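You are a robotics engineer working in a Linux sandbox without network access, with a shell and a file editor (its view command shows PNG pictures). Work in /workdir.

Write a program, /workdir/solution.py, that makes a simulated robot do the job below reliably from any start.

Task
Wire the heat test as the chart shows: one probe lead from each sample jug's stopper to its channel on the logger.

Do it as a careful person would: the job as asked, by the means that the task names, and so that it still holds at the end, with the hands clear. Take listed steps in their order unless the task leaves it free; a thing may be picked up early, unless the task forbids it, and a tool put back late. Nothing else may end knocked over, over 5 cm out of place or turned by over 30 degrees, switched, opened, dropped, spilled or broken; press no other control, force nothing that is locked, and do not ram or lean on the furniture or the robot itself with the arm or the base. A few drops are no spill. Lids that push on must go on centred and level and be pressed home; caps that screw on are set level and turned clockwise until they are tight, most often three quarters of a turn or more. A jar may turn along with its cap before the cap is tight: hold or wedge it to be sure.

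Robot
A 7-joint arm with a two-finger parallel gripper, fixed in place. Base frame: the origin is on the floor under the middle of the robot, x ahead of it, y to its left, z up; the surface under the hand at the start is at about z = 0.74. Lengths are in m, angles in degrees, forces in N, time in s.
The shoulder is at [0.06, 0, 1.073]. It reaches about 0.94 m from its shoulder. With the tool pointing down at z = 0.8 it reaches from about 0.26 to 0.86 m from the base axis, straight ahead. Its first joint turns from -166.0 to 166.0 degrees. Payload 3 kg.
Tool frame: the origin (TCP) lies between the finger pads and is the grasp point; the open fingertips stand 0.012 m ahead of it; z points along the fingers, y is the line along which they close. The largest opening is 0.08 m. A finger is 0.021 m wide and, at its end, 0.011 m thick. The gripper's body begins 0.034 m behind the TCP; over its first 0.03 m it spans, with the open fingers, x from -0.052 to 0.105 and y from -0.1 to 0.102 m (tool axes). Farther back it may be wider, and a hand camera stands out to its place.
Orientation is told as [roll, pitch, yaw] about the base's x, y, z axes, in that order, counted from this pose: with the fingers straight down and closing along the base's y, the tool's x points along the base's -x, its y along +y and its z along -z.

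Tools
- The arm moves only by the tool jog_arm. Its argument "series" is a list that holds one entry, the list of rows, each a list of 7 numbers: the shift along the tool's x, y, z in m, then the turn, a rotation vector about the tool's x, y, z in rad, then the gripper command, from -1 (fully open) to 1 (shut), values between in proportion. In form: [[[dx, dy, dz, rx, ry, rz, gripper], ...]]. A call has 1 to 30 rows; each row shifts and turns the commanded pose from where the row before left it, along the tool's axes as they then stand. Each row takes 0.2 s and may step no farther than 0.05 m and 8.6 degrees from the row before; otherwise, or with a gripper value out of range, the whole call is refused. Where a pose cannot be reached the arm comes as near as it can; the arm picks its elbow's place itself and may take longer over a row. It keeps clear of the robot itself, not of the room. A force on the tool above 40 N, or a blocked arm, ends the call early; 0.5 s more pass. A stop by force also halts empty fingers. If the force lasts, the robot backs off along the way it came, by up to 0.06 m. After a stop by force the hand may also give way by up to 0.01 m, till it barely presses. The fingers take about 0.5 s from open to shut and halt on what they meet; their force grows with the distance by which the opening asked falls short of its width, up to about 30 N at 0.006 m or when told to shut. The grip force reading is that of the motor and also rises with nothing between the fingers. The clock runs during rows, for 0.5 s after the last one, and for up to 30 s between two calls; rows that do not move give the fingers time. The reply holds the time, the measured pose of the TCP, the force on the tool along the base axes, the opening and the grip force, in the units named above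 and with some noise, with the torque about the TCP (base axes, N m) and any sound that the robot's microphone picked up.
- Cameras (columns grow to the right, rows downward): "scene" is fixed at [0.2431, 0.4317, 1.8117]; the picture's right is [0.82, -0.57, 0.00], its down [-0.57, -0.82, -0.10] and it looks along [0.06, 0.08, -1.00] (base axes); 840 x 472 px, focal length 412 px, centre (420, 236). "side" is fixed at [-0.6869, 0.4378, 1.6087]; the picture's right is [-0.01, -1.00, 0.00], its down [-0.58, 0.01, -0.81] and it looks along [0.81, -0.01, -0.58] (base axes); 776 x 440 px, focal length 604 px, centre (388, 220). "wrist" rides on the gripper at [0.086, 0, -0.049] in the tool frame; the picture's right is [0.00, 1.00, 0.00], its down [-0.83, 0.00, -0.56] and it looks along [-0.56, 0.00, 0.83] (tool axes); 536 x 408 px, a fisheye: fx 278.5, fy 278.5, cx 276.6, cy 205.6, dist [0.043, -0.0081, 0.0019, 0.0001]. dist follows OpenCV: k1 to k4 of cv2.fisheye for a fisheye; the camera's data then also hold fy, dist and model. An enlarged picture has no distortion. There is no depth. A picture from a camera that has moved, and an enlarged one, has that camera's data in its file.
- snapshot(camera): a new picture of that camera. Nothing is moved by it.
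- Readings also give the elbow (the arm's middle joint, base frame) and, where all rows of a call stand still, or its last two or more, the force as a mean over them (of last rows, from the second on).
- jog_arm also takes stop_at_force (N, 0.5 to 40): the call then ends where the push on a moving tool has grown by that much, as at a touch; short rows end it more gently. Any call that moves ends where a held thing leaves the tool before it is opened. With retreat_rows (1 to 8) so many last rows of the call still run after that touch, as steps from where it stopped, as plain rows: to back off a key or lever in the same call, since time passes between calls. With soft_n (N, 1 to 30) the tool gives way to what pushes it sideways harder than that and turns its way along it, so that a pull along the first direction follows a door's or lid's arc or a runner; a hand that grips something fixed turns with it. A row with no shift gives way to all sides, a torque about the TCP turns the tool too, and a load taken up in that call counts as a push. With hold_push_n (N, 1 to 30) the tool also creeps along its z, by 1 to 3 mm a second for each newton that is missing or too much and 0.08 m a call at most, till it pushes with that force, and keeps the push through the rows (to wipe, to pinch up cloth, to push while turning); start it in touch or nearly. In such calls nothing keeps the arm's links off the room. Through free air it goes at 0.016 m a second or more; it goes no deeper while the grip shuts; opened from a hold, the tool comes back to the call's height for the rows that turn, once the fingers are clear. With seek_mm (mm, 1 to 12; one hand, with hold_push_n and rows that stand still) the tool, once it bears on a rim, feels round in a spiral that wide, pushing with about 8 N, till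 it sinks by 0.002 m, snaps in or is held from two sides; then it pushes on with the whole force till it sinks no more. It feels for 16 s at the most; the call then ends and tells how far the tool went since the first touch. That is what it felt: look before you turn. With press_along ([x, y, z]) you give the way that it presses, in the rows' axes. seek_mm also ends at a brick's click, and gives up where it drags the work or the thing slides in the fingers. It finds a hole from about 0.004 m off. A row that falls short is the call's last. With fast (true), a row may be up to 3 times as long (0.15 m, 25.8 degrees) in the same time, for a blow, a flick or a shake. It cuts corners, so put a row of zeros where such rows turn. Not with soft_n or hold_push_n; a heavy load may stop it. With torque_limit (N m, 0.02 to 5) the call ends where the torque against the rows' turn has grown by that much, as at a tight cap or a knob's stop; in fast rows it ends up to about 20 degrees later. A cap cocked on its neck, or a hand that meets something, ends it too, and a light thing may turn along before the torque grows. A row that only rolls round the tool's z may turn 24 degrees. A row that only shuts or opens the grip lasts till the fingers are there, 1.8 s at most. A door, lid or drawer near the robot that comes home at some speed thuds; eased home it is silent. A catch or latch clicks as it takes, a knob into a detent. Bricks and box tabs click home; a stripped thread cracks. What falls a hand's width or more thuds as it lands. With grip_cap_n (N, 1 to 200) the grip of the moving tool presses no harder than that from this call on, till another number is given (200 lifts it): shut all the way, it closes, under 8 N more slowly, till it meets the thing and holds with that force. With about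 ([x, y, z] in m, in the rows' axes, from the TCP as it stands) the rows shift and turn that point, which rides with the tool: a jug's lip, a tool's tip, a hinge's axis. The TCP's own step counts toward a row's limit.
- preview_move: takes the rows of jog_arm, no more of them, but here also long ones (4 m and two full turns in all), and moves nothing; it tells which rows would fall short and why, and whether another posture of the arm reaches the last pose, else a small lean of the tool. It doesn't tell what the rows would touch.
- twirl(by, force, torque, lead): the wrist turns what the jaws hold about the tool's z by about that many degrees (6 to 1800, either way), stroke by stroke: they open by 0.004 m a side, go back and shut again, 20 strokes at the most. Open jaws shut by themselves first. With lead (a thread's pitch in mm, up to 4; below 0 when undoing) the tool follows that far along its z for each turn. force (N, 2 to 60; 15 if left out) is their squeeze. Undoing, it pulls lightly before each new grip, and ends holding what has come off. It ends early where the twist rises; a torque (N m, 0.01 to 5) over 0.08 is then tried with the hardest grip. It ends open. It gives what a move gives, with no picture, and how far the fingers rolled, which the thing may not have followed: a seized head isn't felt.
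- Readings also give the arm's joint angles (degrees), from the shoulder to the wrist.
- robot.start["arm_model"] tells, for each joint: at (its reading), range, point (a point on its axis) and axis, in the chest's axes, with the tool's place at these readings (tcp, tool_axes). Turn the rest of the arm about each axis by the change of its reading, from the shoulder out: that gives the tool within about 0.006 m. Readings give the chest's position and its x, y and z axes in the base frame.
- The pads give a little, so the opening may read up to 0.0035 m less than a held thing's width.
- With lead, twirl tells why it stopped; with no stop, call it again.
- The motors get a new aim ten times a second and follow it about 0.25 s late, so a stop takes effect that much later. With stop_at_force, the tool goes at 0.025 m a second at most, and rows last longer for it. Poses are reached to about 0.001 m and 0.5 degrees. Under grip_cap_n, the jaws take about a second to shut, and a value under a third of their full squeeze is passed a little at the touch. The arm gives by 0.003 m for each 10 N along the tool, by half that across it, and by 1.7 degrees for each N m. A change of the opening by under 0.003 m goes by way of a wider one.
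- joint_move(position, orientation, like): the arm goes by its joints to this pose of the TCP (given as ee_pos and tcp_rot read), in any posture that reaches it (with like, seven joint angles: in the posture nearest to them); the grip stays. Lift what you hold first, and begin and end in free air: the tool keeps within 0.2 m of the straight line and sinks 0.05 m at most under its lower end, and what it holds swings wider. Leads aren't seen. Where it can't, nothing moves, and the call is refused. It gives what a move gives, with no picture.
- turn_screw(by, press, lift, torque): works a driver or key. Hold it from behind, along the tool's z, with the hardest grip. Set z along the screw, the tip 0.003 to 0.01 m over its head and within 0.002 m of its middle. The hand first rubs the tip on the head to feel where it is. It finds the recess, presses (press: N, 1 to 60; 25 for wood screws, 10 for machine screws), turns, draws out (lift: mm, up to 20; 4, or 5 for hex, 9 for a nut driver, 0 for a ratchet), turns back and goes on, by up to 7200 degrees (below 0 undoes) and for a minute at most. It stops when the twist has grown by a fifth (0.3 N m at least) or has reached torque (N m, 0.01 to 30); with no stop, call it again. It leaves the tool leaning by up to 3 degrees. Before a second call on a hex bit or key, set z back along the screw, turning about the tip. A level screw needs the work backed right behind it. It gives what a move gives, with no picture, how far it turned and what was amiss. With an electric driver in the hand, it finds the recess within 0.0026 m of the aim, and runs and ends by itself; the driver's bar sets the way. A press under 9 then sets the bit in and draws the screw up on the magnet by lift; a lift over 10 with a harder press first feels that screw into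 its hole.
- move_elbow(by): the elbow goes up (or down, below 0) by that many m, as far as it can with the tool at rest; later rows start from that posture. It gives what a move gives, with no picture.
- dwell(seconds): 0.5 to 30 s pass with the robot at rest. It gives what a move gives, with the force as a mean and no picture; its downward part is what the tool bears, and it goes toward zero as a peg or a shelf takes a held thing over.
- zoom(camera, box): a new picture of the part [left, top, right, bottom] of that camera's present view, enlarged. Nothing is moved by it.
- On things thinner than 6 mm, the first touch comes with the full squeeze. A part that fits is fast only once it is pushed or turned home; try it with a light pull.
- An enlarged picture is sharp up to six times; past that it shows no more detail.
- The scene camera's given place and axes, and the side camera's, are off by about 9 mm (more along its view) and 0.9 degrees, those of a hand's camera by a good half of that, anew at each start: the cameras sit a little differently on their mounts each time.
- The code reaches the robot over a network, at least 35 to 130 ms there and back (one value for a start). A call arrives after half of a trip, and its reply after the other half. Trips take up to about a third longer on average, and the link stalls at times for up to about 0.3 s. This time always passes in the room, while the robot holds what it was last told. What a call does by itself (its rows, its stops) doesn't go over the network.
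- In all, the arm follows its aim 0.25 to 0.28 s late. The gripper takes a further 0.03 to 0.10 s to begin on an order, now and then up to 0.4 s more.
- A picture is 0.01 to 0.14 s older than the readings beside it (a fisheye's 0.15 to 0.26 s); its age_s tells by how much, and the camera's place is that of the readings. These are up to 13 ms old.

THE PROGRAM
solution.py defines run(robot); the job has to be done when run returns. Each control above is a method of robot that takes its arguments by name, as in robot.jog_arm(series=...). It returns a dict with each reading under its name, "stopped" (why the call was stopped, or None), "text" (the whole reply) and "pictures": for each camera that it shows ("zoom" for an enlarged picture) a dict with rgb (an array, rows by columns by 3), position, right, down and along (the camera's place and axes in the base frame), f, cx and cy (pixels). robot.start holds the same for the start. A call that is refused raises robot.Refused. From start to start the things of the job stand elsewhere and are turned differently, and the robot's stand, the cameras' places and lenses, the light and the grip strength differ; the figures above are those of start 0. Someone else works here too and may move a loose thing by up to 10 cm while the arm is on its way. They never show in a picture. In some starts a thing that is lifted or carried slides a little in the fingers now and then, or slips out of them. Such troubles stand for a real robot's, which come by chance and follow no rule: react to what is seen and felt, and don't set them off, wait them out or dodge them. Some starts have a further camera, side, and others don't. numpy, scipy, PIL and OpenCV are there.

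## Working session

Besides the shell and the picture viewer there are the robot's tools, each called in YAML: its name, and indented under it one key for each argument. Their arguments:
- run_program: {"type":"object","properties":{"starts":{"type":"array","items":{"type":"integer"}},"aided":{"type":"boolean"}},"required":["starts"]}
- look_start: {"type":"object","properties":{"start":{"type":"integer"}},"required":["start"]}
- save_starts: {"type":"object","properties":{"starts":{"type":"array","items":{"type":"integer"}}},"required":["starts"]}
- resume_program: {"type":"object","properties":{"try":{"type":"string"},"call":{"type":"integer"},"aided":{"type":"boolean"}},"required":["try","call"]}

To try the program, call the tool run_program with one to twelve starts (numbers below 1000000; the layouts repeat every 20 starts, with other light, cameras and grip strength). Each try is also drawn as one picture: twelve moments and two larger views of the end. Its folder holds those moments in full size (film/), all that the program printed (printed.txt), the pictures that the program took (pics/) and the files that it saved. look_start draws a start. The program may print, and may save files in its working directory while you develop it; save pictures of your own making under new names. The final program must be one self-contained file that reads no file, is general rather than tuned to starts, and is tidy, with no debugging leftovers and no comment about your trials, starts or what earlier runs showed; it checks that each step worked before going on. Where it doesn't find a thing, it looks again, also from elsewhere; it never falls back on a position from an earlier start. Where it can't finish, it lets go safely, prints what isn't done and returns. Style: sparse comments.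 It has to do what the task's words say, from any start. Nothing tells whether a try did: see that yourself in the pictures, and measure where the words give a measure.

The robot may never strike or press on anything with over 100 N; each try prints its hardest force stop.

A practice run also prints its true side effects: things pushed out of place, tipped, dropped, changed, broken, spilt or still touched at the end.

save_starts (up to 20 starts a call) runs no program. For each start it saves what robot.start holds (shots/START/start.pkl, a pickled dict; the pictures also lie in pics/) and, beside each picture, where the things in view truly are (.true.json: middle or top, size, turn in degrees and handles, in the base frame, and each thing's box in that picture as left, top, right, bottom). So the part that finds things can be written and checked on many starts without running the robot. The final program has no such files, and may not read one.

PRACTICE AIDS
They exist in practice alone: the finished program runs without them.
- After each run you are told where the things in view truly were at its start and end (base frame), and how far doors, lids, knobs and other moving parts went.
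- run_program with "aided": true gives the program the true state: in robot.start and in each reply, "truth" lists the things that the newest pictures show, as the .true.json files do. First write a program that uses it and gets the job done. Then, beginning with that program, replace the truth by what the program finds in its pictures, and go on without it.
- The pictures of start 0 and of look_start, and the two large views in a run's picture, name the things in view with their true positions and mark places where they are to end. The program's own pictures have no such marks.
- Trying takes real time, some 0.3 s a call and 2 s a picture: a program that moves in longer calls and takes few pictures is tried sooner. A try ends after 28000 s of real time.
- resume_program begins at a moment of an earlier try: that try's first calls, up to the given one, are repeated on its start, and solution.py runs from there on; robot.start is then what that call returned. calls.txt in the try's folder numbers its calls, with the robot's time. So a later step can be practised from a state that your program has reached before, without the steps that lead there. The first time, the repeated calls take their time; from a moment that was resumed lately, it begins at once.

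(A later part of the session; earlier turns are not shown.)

run_program:
  starts: [54,58,40,41,43,45,47,49]

```text
start 54: the program ran to its end; ended at 995 s after 628 calls; force stops 0; side effects: none; picture: runs/022_start54/film.png
truly, at the start (base frame, m): probe lead middle [0.065, 0.631, 0.742]; temperature probe middle [0.16, 0.45, 0.746], turned -146.0 degrees; jack plug middle [0.193, 0.494, 0.746], turned 66.0 degrees; probe lead middle [0.154, 0.665, 0.742]; temperature probe middle [0.259, 0.499, 0.746], turned -155.0 degrees; jack plug middle [0.297, 0.539, 0.746], turned 155.0 degrees; probe lead middle [0.561, 0.229, 0.742]; temperature probe middle [0.366, 0.291, 0.746], turned -117.0 degrees; jack plug middle [0.404, 0.331, 0.746], turned 162.0 degrees; probe lead middle [0.538, 0.316, 0.743]; temperature probe middle [0.384, 0.43, 0.746], turned -126.0 degrees; jack plug middle [0.426, 0.465, 0.746], turned -140.0 degrees; sample jug middle [0.304, 0.743, 0.862], turned -135.0 degrees; sample jug middle [0.203, 0.861, 0.862], turned -137.0 degrees
truly, at the end (base frame, m): probe lead middle [0.239, 0.73, 0.841]; temperature probe middle [0.189, 0.848, 0.982], turned -125.0 degrees; jack plug middle [0.367, 0.579, 0.776], turned 141.0 degrees; probe lead middle [0.435, 0.473, 0.838]; temperature probe middle [0.548, 0.477, 0.982], turned -126.0 degrees; jack plug middle [0.339, 0.607, 0.776], turned 139.0 degrees; probe lead middle [0.515, 0.443, 0.847]; temperature probe middle [0.651, 0.35, 0.982], turned 71.0 degrees; jack plug middle [0.395, 0.551, 0.776], turned -46.0 degrees; probe lead middle [0.291, 0.606, 0.837]; temperature probe middle [0.291, 0.73, 0.982], turned 54.0 degrees; jack plug middle [0.423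, 0.522, 0.776], turned 133.0 degrees; sample jug middle [0.561, 0.491, 0.862], turned -135.0 degrees; sample jug middle [0.304, 0.743, 0.862], turned -135.0 degrees
All leads are wired as the chart shows.

start 58: the program ran to its end; ended at 961 s after 643 calls; force stops 0; side effects: none; picture: runs/022_start58/film.png
truly, at the start (base frame, m): probe lead middle [0.19, 0.606, 0.743]; temperature probe middle [0.236, 0.408, 0.746], turned 20.0 degrees; jack plug middle [0.28, 0.441, 0.746], turned 21.0 degrees; probe lead middle [0.181, 0.681, 0.743]; temperature probe middle [0.282, 0.503, 0.746], turned 30.0 degrees; jack plug middle [0.312, 0.548, 0.746], turned -144.0 degrees; probe lead middle [0.527, 0.189, 0.743]; temperature probe middle [0.351, 0.302, 0.746], turned 53.0 degrees; jack plug middle [0.406, 0.319, 0.746], turned 36.0 degrees; probe lead middle [0.507, 0.241, 0.743]; temperature probe middle [0.405, 0.415, 0.746], turned 31.0 degrees; jack plug middle [0.459, 0.423, 0.746], turned 23.0 degrees; sample jug middle [0.597, 0.455, 0.862], turned -135.0 degrees
truly, at the end (base frame, m): probe lead middle [0.264, 0.687, 0.834]; temperature probe middle [0.215, 0.808, 0.982], turned -127.0 degrees; jack plug middle [0.402, 0.544, 0.776], turned 136.0 degrees; probe lead middle [0.47, 0.437, 0.837]; temperature probe middle [0.583, 0.442, 0.982], turned -125.0 degrees; jack plug middle [0.374, 0.572, 0.776], turned -48.0 degrees; probe lead middle [0.587, 0.388, 0.84]; temperature probe middle [0.715, 0.353, 0.982], turned 49.0 degrees; jack plug middle [0.431, 0.515, 0.776], turned -43.0 degrees; probe lead middle [0.327, 0.585, 0.838]; temperature probe middle [0.329, 0.697, 0.982], turned 52.0 degrees; jack plug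 middle [0.459, 0.487, 0.776], turned 132.0 degrees; sample jug middle [0.597, 0.455, 0.862], turned -135.0 degrees; sample jug middle [0.342, 0.71, 0.862], turned -135.0 degrees
All leads are wired as the chart shows.

start 40: the program ran to its end; ended at 1080 s after 702 calls; force stops 1, the hardest at 40 N; side effects: none; picture: runs/022_start40/film.png
truly, at the start (base frame, m): probe lead middle [0.082, 0.586, 0.743]; temperature probe middle [0.221, 0.435, 0.746], turned 49.0 degrees; jack plug middle [0.239, 0.486, 0.746], turned 49.0 degrees; probe lead middle [0.07, 0.678, 0.743]; temperature probe middle [0.236, 0.57, 0.746], turned 51.0 degrees; jack plug middle [0.251, 0.622, 0.746], turned 76.0 degrees; probe lead middle [0.432, 0.225, 0.743]; temperature probe middle [0.255, 0.34, 0.746], turned 52.0 degrees; jack plug middle [0.313, 0.36, 0.746], turned 44.0 degrees; probe lead middle [0.481, 0.247, 0.743]; temperature probe middle [0.378, 0.426, 0.746], turned -157.0 degrees; jack plug middle [0.433, 0.424, 0.746], turned -157.0 degrees; sample jug middle [0.594, 0.459, 0.862], turned -135.0 degrees; sample jug middle [0.711, 0.349, 0.862], turned -129.0 degrees
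truly, at the end (base frame, m): probe lead middle [0.23, 0.666, 0.84]; temperature probe middle [0.192, 0.792, 0.982], turned -139.0 degrees; jack plug middle [0.402, 0.544, 0.776], turned -47.0 degrees; probe lead middle [0.468, 0.441, 0.843]; temperature probe middle [0.58, 0.446, 0.982], turned -142.0 degrees; jack plug middle [0.374, 0.572, 0.776], turned 140.0 degrees; probe lead middle [0.572, 0.352, 0.864]; temperature probe middle [0.699, 0.334, 0.982], turned 49.0 degrees; jack plug middle [0.431, 0.515, 0.776], turned -43.0 degrees; probe lead middle [0.381, 0.557, 0.862]; temperature probe middle [0.329, 0.696, 0.982], turned 55.0 degrees; jack plug middle [0.459, 0.487, 0.776], turned 135.0 degrees; sample jug middle [0.594, 0.459, 0.862], turned -135.0 degrees; sample jug middle [0.342, 0.71, 0.862], turned -135.0 degrees
Not yet: a probe had to be pressed home again.
Not yet: a probe had to be pressed home again.
All leads are wired as the chart shows.

start 41: the program ran to its end; ended at 1174 s after 778 calls; force stops 0; side effects: none; picture: runs/022_start41/film.png
truly, at the start (base frame, m): probe lead middle [-0.092, 0.566, 0.705]; temperature probe middle [0.079, 0.476, 0.746], turned -105.0 degrees; jack plug middle [0.075, 0.534, 0.746], turned -104.0 degrees; probe lead middle [0.142, 0.632, 0.742]; temperature probe middle [0.244, 0.484, 0.746], turned -170.0 degrees; jack plug middle [0.291, 0.514, 0.746], turned 146.0 degrees; probe lead middle [0.444, 0.152, 0.742]; temperature probe middle [0.295, 0.292, 0.746], turned -143.0 degrees; jack plug middle [0.346, 0.312, 0.746], turned -148.0 degrees; probe lead middle [0.537, 0.227, 0.742]; temperature probe middle [0.397, 0.339, 0.746], turned -115.0 degrees; jack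 plug middle [0.43, 0.384, 0.746], turned -126.0 degrees; sample jug middle [0.287, 0.712, 0.862], turned -139.0 degrees; sample jug middle [0.158, 0.821, 0.862], turned -130.0 degrees; sample jug middle [0.526, 0.455, 0.862], turned -135.0 degrees
truly, at the end (base frame, m): probe lead middle [0.184, 0.682, 0.851]; temperature probe middle [0.146, 0.806, 0.982], turned -108.0 degrees; jack plug middle [0.332, 0.544, 0.776], turned -45.0 degrees; probe lead middle [0.407, 0.429, 0.85]; temperature probe middle [0.513, 0.442, 0.982], turned -127.0 degrees; jack plug middle [0.303, 0.572, 0.776], turned -46.0 degrees; probe lead middle [0.51, 0.385, 0.843]; temperature probe middle [0.621, 0.324, 0.982], turned 52.0 degrees; jack plug middle [0.36, 0.515, 0.776], turned 133.0 degrees; probe lead middle [0.363, 0.556, 0.878]; temperature probe middle [0.273, 0.7, 0.982], turned 41.0 degrees; jack plug middle [0.388, 0.487, 0.776], turned 134.0 degrees; sample jug middle [0.526, 0.455, 0.862], turned -135.0 degrees
Not yet: the hand can't get down to the bench.
Not yet: the lead has slipped out of the fingers.
All leads are wired as the chart shows.

start 43: the program ran to its end; ended at 896 s after 563 calls; force stops 0; side effects: none; picture: runs/022_start43/film.png
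truly, at the start (base frame, m): probe lead middle [0.022, 0.595, 0.742]; temperature probe middle [0.125, 0.419, 0.746], turned -144.0 degrees; jack plug middle [0.156, 0.464, 0.746], turned 68.0 degrees; probe lead middle [0.137, 0.665, 0.742]; temperature probe middle [0.263, 0.503, 0.746], turned -136.0 degrees; jack plug middle [0.287, 0.553, 0.746], turned 76.0 degrees; probe lead middle [0.521, 0.17, 0.742]; temperature probe middle [0.34, 0.266, 0.746], turned -127.0 degrees; jack plug middle [0.384, 0.298, 0.746], turned -133.0 degrees; probe lead middle [0.458, 0.289, 0.742]; temperature probe middle [0.275, 0.381, 0.746], turned -126.0 degrees; jack plug middle [0.318, 0.414, 0.746], turned -131.0 degrees; sample jug middle [0.633, 0.333, 0.862], turned -139.0 degrees; sample jug middle [0.526, 0.455, 0.862], turned -135.0 degrees
truly, at the end (base frame, m): probe lead middle [0.19, 0.686, 0.853]; temperature probe middle [0.152, 0.803, 0.982], turned -121.0 degrees; jack plug middle [0.332, 0.544, 0.776], turned -45.0 degrees; probe lead middle [0.332, 0.532, 0.894]; temperature probe middle [0.513, 0.442, 0.982], turned -125.0 degrees; jack plug middle [0.303, 0.572, 0.776], turned 136.0 degrees; probe lead middle [0.251, 0.568, 0.839]; temperature probe middle [0.258, 0.696, 0.982], turned 38.0 degrees; jack plug middle [0.388, 0.487, 0.776], turned -41.0 degrees; probe lead middle [0.517, 0.385, 0.831]; temperature probe middle [0.619, 0.321, 0.982], turned 49.0 degrees; jack plug middle [0.36, 0.515, 0.776], turned 132.0 degrees; sample jug middle [0.526, 0.455, 0.862], turned -135.0 degrees; sample jug middle [0.271, 0.71, 0.862], turned -135.0 degrees
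All leads are wired as the chart shows.

start 45: the program ran to its end; ended at 1103 s after 746 calls; force stops 0; side effects: none; picture: runs/022_start45/film.png
truly, at the start (base frame, m): probe lead middle [0.011, 0.677, 0.742]; temperature probe middle [0.14, 0.519, 0.746], turned -135.0 degrees; jack plug middle [0.163, 0.568, 0.746], turned 63.0 degrees; probe lead middle [0.131, 0.634, 0.742]; temperature probe middle [0.243, 0.496, 0.746], turned -167.0 degrees; jack plug middle [0.287, 0.529, 0.746], turned 118.0 degrees; probe lead middle [0.474, 0.141, 0.742]; temperature probe middle [0.301, 0.25, 0.746], turned -131.0 degrees; jack plug middle [0.348, 0.279, 0.746], turned -137.0 degrees; probe lead middle [0.504, 0.275, 0.742]; temperature probe middle [0.328, 0.378, 0.746], turned -130.0 degrees; jack plug middle [0.373, 0.409, 0.746], turned -135.0 degrees; sample jug middle [0.271, 0.71, 0.862], turned -135.0 degrees; sample jug middle [0.522, 0.458, 0.862], turned -136.0 degrees; sample jug middle [0.168, 0.829, 0.862], turned -133.0 degrees
truly, at the end (base frame, m): probe lead middle [0.203, 0.697, 0.841]; temperature probe middle [0.155, 0.816, 0.982], turned -144.0 degrees; jack plug middle [0.331, 0.544, 0.776], turned -46.0 degrees; probe lead middle [0.398, 0.437, 0.835]; temperature probe middle [0.509, 0.445, 0.982], turned -144.0 degrees; jack plug middle [0.303, 0.572, 0.776], turned 141.0 degrees; probe lead middle [0.498, 0.4, 0.836]; temperature probe middle [0.639, 0.351, 0.982], turned 54.0 degrees; jack plug middle [0.36, 0.515, 0.776], turned -44.0 degrees; probe lead middle [0.379, 0.563, 0.877]; temperature probe middle [0.258, 0.697, 0.982], turned 52.0 degrees; jack plug middle [0.388, 0.487, 0.776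], turned 134.0 degrees; sample jug middle [0.522, 0.458, 0.862], turned -136.0 degrees; sample jug middle [0.271, 0.71, 0.862], turned -135.0 degrees
All leads are wired as the chart shows.

start 47: the program ran to its end; ended at 953 s after 631 calls; force stops 0; side effects: none; picture: runs/022_start47/film.png
truly, at the start (base frame, m): probe lead middle [0.043, 0.546, 0.742]; temperature probe middle [0.18, 0.394, 0.746], turned -132.0 degrees; jack plug middle [0.201, 0.445, 0.746], turned 80.0 degrees; probe lead middle [0.23, 0.515, 0.742]; temperature probe middle [0.31, 0.344, 0.746], turned -172.0 degrees; jack plug middle [0.358, 0.371, 0.746], turned 152.0 degrees; probe lead middle [0.482, 0.07, 0.742]; temperature probe middle [0.322, 0.197, 0.746], turned -138.0 degrees; jack plug middle [0.371, 0.221, 0.746], turned -143.0 degrees; probe lead middle [0.598, 0.164, 0.742]; temperature probe middle [0.428, 0.278, 0.746], turned -133.0 degrees; jack plug middle [0.476, 0.306, 0.746], turned -138.0 degrees; sample jug middle [0.632, 0.349, 0.862], turned -135.0 degrees; sample jug middle [0.739, 0.225, 0.862], turned -138.0 degrees; sample jug middle [0.377, 0.604, 0.862], turned -135.0 degrees
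truly, at the end (base frame, m): probe lead middle [0.308, 0.587, 0.845]; temperature probe middle [0.255, 0.703, 0.982], turned -135.0 degrees; jack plug middle [0.437, 0.438, 0.776], turned 139.0 degrees; probe lead middle [0.443, 0.432, 0.906]; temperature probe middle [0.619, 0.336, 0.982], turned -127.0 degrees; jack plug middle [0.409, 0.466, 0.776], turned -45.0 degrees; probe lead middle [0.614, 0.275, 0.839]; temperature probe middle [0.726, 0.213, 0.982], turned 40.0 degrees; jack plug middle [0.466, 0.409, 0.776], turned 135.0 degrees; probe lead middle [0.38, 0.461, 0.857]; temperature probe middle [0.364, 0.591, 0.982], turned 38.0 degrees; jack plug middle [0.494, 0.381, 0.776], turned -43.0 degrees; sample jug middle [0.632, 0.349, 0.862], turned -135.0 degrees; sample jug middle [0.377, 0.604, 0.862], turned -135.0 degrees
All leads are wired as the chart shows.

start 49: the program ran to its end; ended at 1066 s after 690 calls; force stops 0; side effects: none; picture: runs/022_start49/film.png
truly, at the start (base frame, m): probe lead middle [0.128, 0.567, 0.743]; temperature probe middle [0.205, 0.384, 0.746], turned 37.0 degrees; jack plug middle [0.243, 0.416, 0.746], turned 25.0 degrees; probe lead middle [0.09, 0.635, 0.743]; temperature probe middle [0.235, 0.489, 0.746], turned -131.0 degrees; jack plug middle [0.249, 0.542, 0.746], turned -134.0 degrees; probe lead middle [0.514, 0.145, 0.744]; temperature probe middle [0.337, 0.25, 0.746], turned -120.0 degrees; jack plug middle [0.385, 0.278, 0.746], turned -113.0 degrees; probe lead middle [0.439, 0.179, 0.742]; temperature probe middle [0.32, 0.352, 0.746], turned -180.0 degrees; jack plug middle [0.379, 0.348, 0.746], turned -151.0 degrees; sample jug middle [0.307, 0.675, 0.862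], turned -135.0 degrees; sample jug middle [0.195, 0.781, 0.862], turned -135.0 degrees
truly, at the end (base frame, m): probe lead middle [0.243, 0.587, 0.879]; temperature probe middle [0.182, 0.767, 0.982], turned -131.0 degrees; jack plug middle [0.367, 0.509, 0.776], turned 136.0 degrees; probe lead middle [0.364, 0.524, 0.931]; temperature probe middle [0.548, 0.407, 0.982], turned -160.0 degrees; jack plug middle [0.338, 0.537, 0.776], turned -46.0 degrees; probe lead middle [0.282, 0.542, 0.848]; temperature probe middle [0.293, 0.661, 0.982], turned 49.0 degrees; jack plug middle [0.423, 0.452, 0.776], turned 134.0 degrees; probe lead middle [0.533, 0.347, 0.839]; temperature probe middle [0.654, 0.301, 0.982], turned 37.0 degrees; jack plug middle [0.395, 0.48, 0.776], turned 133.0 degrees; sample jug middle [0.561, 0.42, 0.862], turned -135.0 degrees; sample jug middle [0.307, 0.674, 0.862], turned -135.0 degrees
Not yet: the fingers missed the lead.
All leads are wired as the chart shows.
```

```bash
cd /workdir; ls; wc -l src/*; cat final.sh; cat lg.sh lg2.sh
```

```text
__pycache__
ba.py
cal0.pkl
cal0b.pkl
dev.py
dev_tail.py
ed.py
ends.pkl
exp1.py
exp2.py
exp_head.py
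final.sh
lg.sh
lg2.sh
mk.sh
mock.py
mont.py
off.py
pics
runs
shots
solution.py
src
src_015
src_019
src_020
start0
sv.py
t.py
t10.py
t11.py
t12.py
t13.py
t14.py
t15.py
t16.py
t2.py
t3.py
t4.py
t5.py
t6.py
t7.py
t8.py
t9.py
v
  219 src/a_base.py
  361 src/b_arm.py
  157 src/c_see.py
  213 src/d_leads.py
  167 src/e_hold.py
  116 src/e_inhand.py
  618 src/f_job.py
 1851 total
cd /workdir; cat src/[a-y]_*.py | grep -vE '^\s*(if .*: )?print\("(   |#)' > ${1:-solution.py}; python -m pyflakes ${1:-solution.py} 2>/dev/null; grep -n "print(" ${1:-solution.py}
grep -v "^   tow" runs/$1/log.txt | tr '\n' '~' | sed -E 's/~    \[([0-9]+) [a-z_]+\]/ [\1]/g; s/~   /; /g; s/ +/ /g; s/\[ /[/g; s/ 0\. 0\. \]/]/g; s/ 0\. \]/]/g; s/; heard snap//g; s/ dirt 0.0 / /g; s/ lean 45//g; s/marks (plug|probe) /m/g; s/; ease \[[^]]*\]; push 1/; push 1/g; s/(peck [-0-9]+ [-0-9]+ [A-Z])[a-z]+ ([-0-9.]+) \[[^]]*\]/\1 \2/g; s/\] \[[0-9]\.[0-9]+ +[0-9]\.[0-9]+ *\]/]/g' | tr '~' '\n'
sh lg.sh $1 | sed -E 's/(closed [0-9.]+) \[[^]]*\]/\1/; s/down \[[-0-9. ]* ([-0-9.]+) *\]/down \1/; s/; seat .*//; s/(fit \[[^]]*\]) [^;]*;/\1;/g; s/(push [0-9] [0-9.]+) \[[^]]*\]/\1/g; s/; ease \[[^]]*\]//g; s/peck //g'
```

```bash
cd /workdir; sh lg.sh 022_start40 | cut -c1-220 | head -150
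```

```text
 [0 find_logger] [1] [2] [3] [4] [5] [6] [7] [8]; calibrated 8 0.11 [0.6378 -1.7673 -2.2587 2.9798 -2.5867 10.0686] [9] [10] [11] [12] [13]
# 61.6 plug 4 [0.09 -0.075] 67 0.78 cost 0.4 [14]; refit 0.67 ; skew 40; pinch firm open 0.042; down [0.3 0.4 0.5]; closed 0.0103 [0.3 0.2 0.7] [15]; m[-35.7 0.92] [16]; m[-36.93 -0.36]; socket [0.3 -0.1]; peck 0 0 F 6.3
# 141.9 plug 1 [-0.185 -0.063] -67 0.73 cost 0.9 [19]; refit 0.78 ; skew 35; pinch firm open 0.038; down [0.1 -0.5 0.3]; closed 0.0103 [-0.1 -0.2 0.8] [20]; m[-35.68 0.88] [21]; m[-36.8 -0.22]; socket [0. -0.4]; peck 0 0
# 216.6 plug 2 [-0.098 -0.168] -86 0.75 cost -0.3 [24]; refit 0.79 ; skew 0; pinch firm open 0.023; down [0. 0.6 0.7]; closed 0.0109 [0. 0.5 0.6] [25]; m[-36.28 0.23] [26]; m[-35.65 0.85]; socket [0. -0.]; peck 0 0 F 4.8
# 290.3 plug 3 [0.05 -0.202] 88 0.77 cost -0.3 [29]; refit 0.79 ; skew 0; pinch firm open 0.023; down [0.3 -0.4 0.5]; closed 0.0106 [0.3 -0.4 0.5] [30]; m[-36.37 0.55] [31]; m[-36.88 -0.23]; socket [0.1 -0.2]; peck 0 0 F
# 373.4 probe 2 [-0.09 -0.219] -86 0.79 cost -0.3 [34]; refit 0.88 ; skew 0; pinch firm open 0.024; down [0.1 0.4 0.9]; closed 0.0117 [0.1 0.3 0.7] [35]; m[-33.38 0.45] [36] [37]; m[-33.32 0.29 45.36 0.44] [1.75 2.21 0.7
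# 462.6 probe 3 [0.039 -0.257] 95 0.83 cost -0.2 [40]; refit 0.87 ; skew 5; pinch firm open 0.026; down [-0.1 -0.5 -0. ]; closed 0.0114 [0.3 -0.6 0.2] [41]; m[-32.99 1.15] [42] [43]; m[-33.69 -1.83 45. 0.57] [1.42 2.17 0
# 565.2 probe 4 [0.065 -0.095] 88 0.75 cost 3.2 [47]; refit 0.89 ; skew 115; pinch (-16, 0.0065) open 0.08; down [-0.4 0.1 0.6]; closed 0.0117 [-0.2 -0.5 1. ]; laid at [0.058 -0.158] 90 [48] [49]; moved probe 4 [0.058 -0
# 613.5 probe 4 [0.04 -0.154] 125 0.8 cost 0.5 [50]; refit 0.86 ; skew 45; pinch firm open 0.047; down [-0.2 0. 0.9]; closed 0.0118 [0.8 0.4 1.4] [51]; m[-20.96 13.02] [52] [53]; m[-34.87 -0.99 47.27 0.41] [2. 2.27 0.8 ]
# 706.8 probe 1 [-0.167 -0.094] -14 0.64 cost 3.0 [57]; refit 0.8 COVERED ; skew 4; drag [-0.182 -0.151] [-0.111 -0.221]; pinch (-72, 0.00225) open 0.022; down [-0.1 1. 1. ]; closed 0.0026 [-0.1 1. 0.9] [58] [59]; moved 
# 758.5 probe 1 [-0.106 -0.164] -3 0.8 cost -0.3 [60]; refit 0.88 ; skew 0; pinch firm open 0.024; down [0.2 -0.2 1.1]; closed 0.0115 [0.3 -0.3 1. ] [61]; m[-34.12 -0.14] [62] [63]; m[-33.78 -0.27 45.9 0.02] [1.59 2.32 0
Not yet: a probe had to be pressed home again.; recover 0.0796 [0.338 -0. 0.304] [74]; seat plug 0.0 1.04 1.0 [75]; seat plug 0.2 1.1 1.0 [76]; seat plug 0.4 1.07 1.0 [77]; seat plug 0.6 0.14 1.0 [78]; seat plug 0.0 0.34
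Not yet: a probe had to be pressed home again.; recover 0.0796 [0.339 -0. 0.306] [84]; seat plug 0.4 1.02 1.0 [85]; seat plug 0.0 1.11 1.0 [86]; seat plug 0.8 1.08 1.0 [87]; seat plug -4.0 0.14 1.0 [88]; seat plug 0.0 0.
All leads are wired as the chart shows.; wall 1501 cpu 61
```

```bash
cd /workdir; sh lg.sh 022_start40 | tail -4; ls runs/022_start40 runs/022_start40/*/ | head -60
```

```text
# 758.5 probe 1 [-0.106 -0.164] -3 0.8 cost -0.3 [60]; refit 0.88 ; skew 0; pinch firm open 0.024; down [0.2 -0.2 1.1]; closed 0.0115 [0.3 -0.3 1. ] [61]; m[-34.12 -0.14] [62] [63]; m[-33.78 -0.27 45.9 0.02] [1.59 2.32 0.82]; fit [0.1 0.5 2.5] 0.6 [-0.9 0.4 0. -0.6 0.3]; peck 0 0 F 7.4; push 1 44.1 [-1.7, -4.0, 19.2] [64]; seat plug 0.6 1.04 1.0 [65]; seat plug 0.2 1.09 1.0 [66]; seat plug 0.6 1.1 1.0 [67]; seat plug -4.0 0.13 1.0 [68]; seat plug -0.2 0.33 1.0 [69]; seat probe 0.6 1.02 1.0 [70]; seat probe 0.6 0.98 1.0 [71]; seat probe 0.8 0.98 1.0 [72]; seat probe 3.8 1.0 1.0 [73]; seat probe 3.8 1.0 1.0; STANDS OUT probe 3; ease [2.6 -0.]; ease [0.9 -0.2]; push 0 42.0 [1.0, 0.4, 2.5]; ease [0.1 1.]; push 0 42.6 [-0.6, 0.6, 19.1]; ease [0.2 -0.3]; push 0 43.3 [-0.1, 0.0, 17.2]
Not yet: a probe had to be pressed home again.; recover 0.0796 [0.338 -0. 0.304] [74]; seat plug 0.0 1.04 1.0 [75]; seat plug 0.2 1.1 1.0 [76]; seat plug 0.4 1.07 1.0 [77]; seat plug 0.6 0.14 1.0 [78]; seat plug 0.0 0.34 1.0 [79]; seat probe 0.4 1.01 1.0 [80]; seat probe 0.6 0.94 1.0 [81]; seat probe 0.6 0.97 1.0 [82]; seat probe 3.6 0.99 1.0 [83]; seat probe 3.4 0.93 1.0; STANDS OUT probe 3; ease [0.1 -0.]; push 0 41.7 [-0.2, 0.7, 0.5]; ease [-0. 1. 0.]; push 0 42.6 [2.2, 1.0, 20.7]; STOP stopped in row 1: the force on the tool passed its limit at 40 N (the readings are from af [0.1, 0.5, 0.4]; ease [-0.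 0.1]; push 0 44.9 [-1.2, 0.2, 13.6]
Not yet: a probe had to be pressed home again.; recover 0.0796 [0.339 -0. 0.306] [84]; seat plug 0.4 1.02 1.0 [85]; seat plug 0.0 1.11 1.0 [86]; seat plug 0.8 1.08 1.0 [87]; seat plug -4.0 0.14 1.0 [88]; seat plug 0.0 0.35 1.0 [89]; seat probe 0.6 0.99 1.0 [90]; seat probe 0.4 0.96 1.0 [91]; seat probe 0.6 0.99 1.0 [92]; seat probe 0.2 0.99 1.0
All leads are wired as the chart shows.; wall 1501 cpu 61
runs/022_start40:
calls.txt
film
film.png
log.txt
pics
printed.txt
solution.py
views

runs/022_start40/film/:
00_0s.png
01_35s.png
02_82s.png
03_120s.png
04_174s.png
05_246s.png
06_378s.png
07_525s.png
08_653s.png
09_768s.png
10_949s.png
11_1080s.png

runs/022_start40/pics/:
000_scene.json
000_scene.png
000_side.json
000_side.png
000_wrist.json
000_wrist.png
004_zoom.json
004_zoom.png
009_wrist.json
009_wrist.png
014_zoom.json
014_zoom.png
019_zoom.json
019_zoom.png
024_zoom.json
024_zoom.png
027_zoom.json
027_zoom.png
031_zoom.json
031_zoom.png
036_zoom.json
036_zoom.png
041_zoom.json
041_zoom.png
046_wrist.json
046_wrist.png
049_zoom.json
049_zoom.png
053_wrist.json
053_wrist.png
057_wrist.json
057_wrist.png
060_wrist.json
060_wrist.png
068_zoom.json
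```

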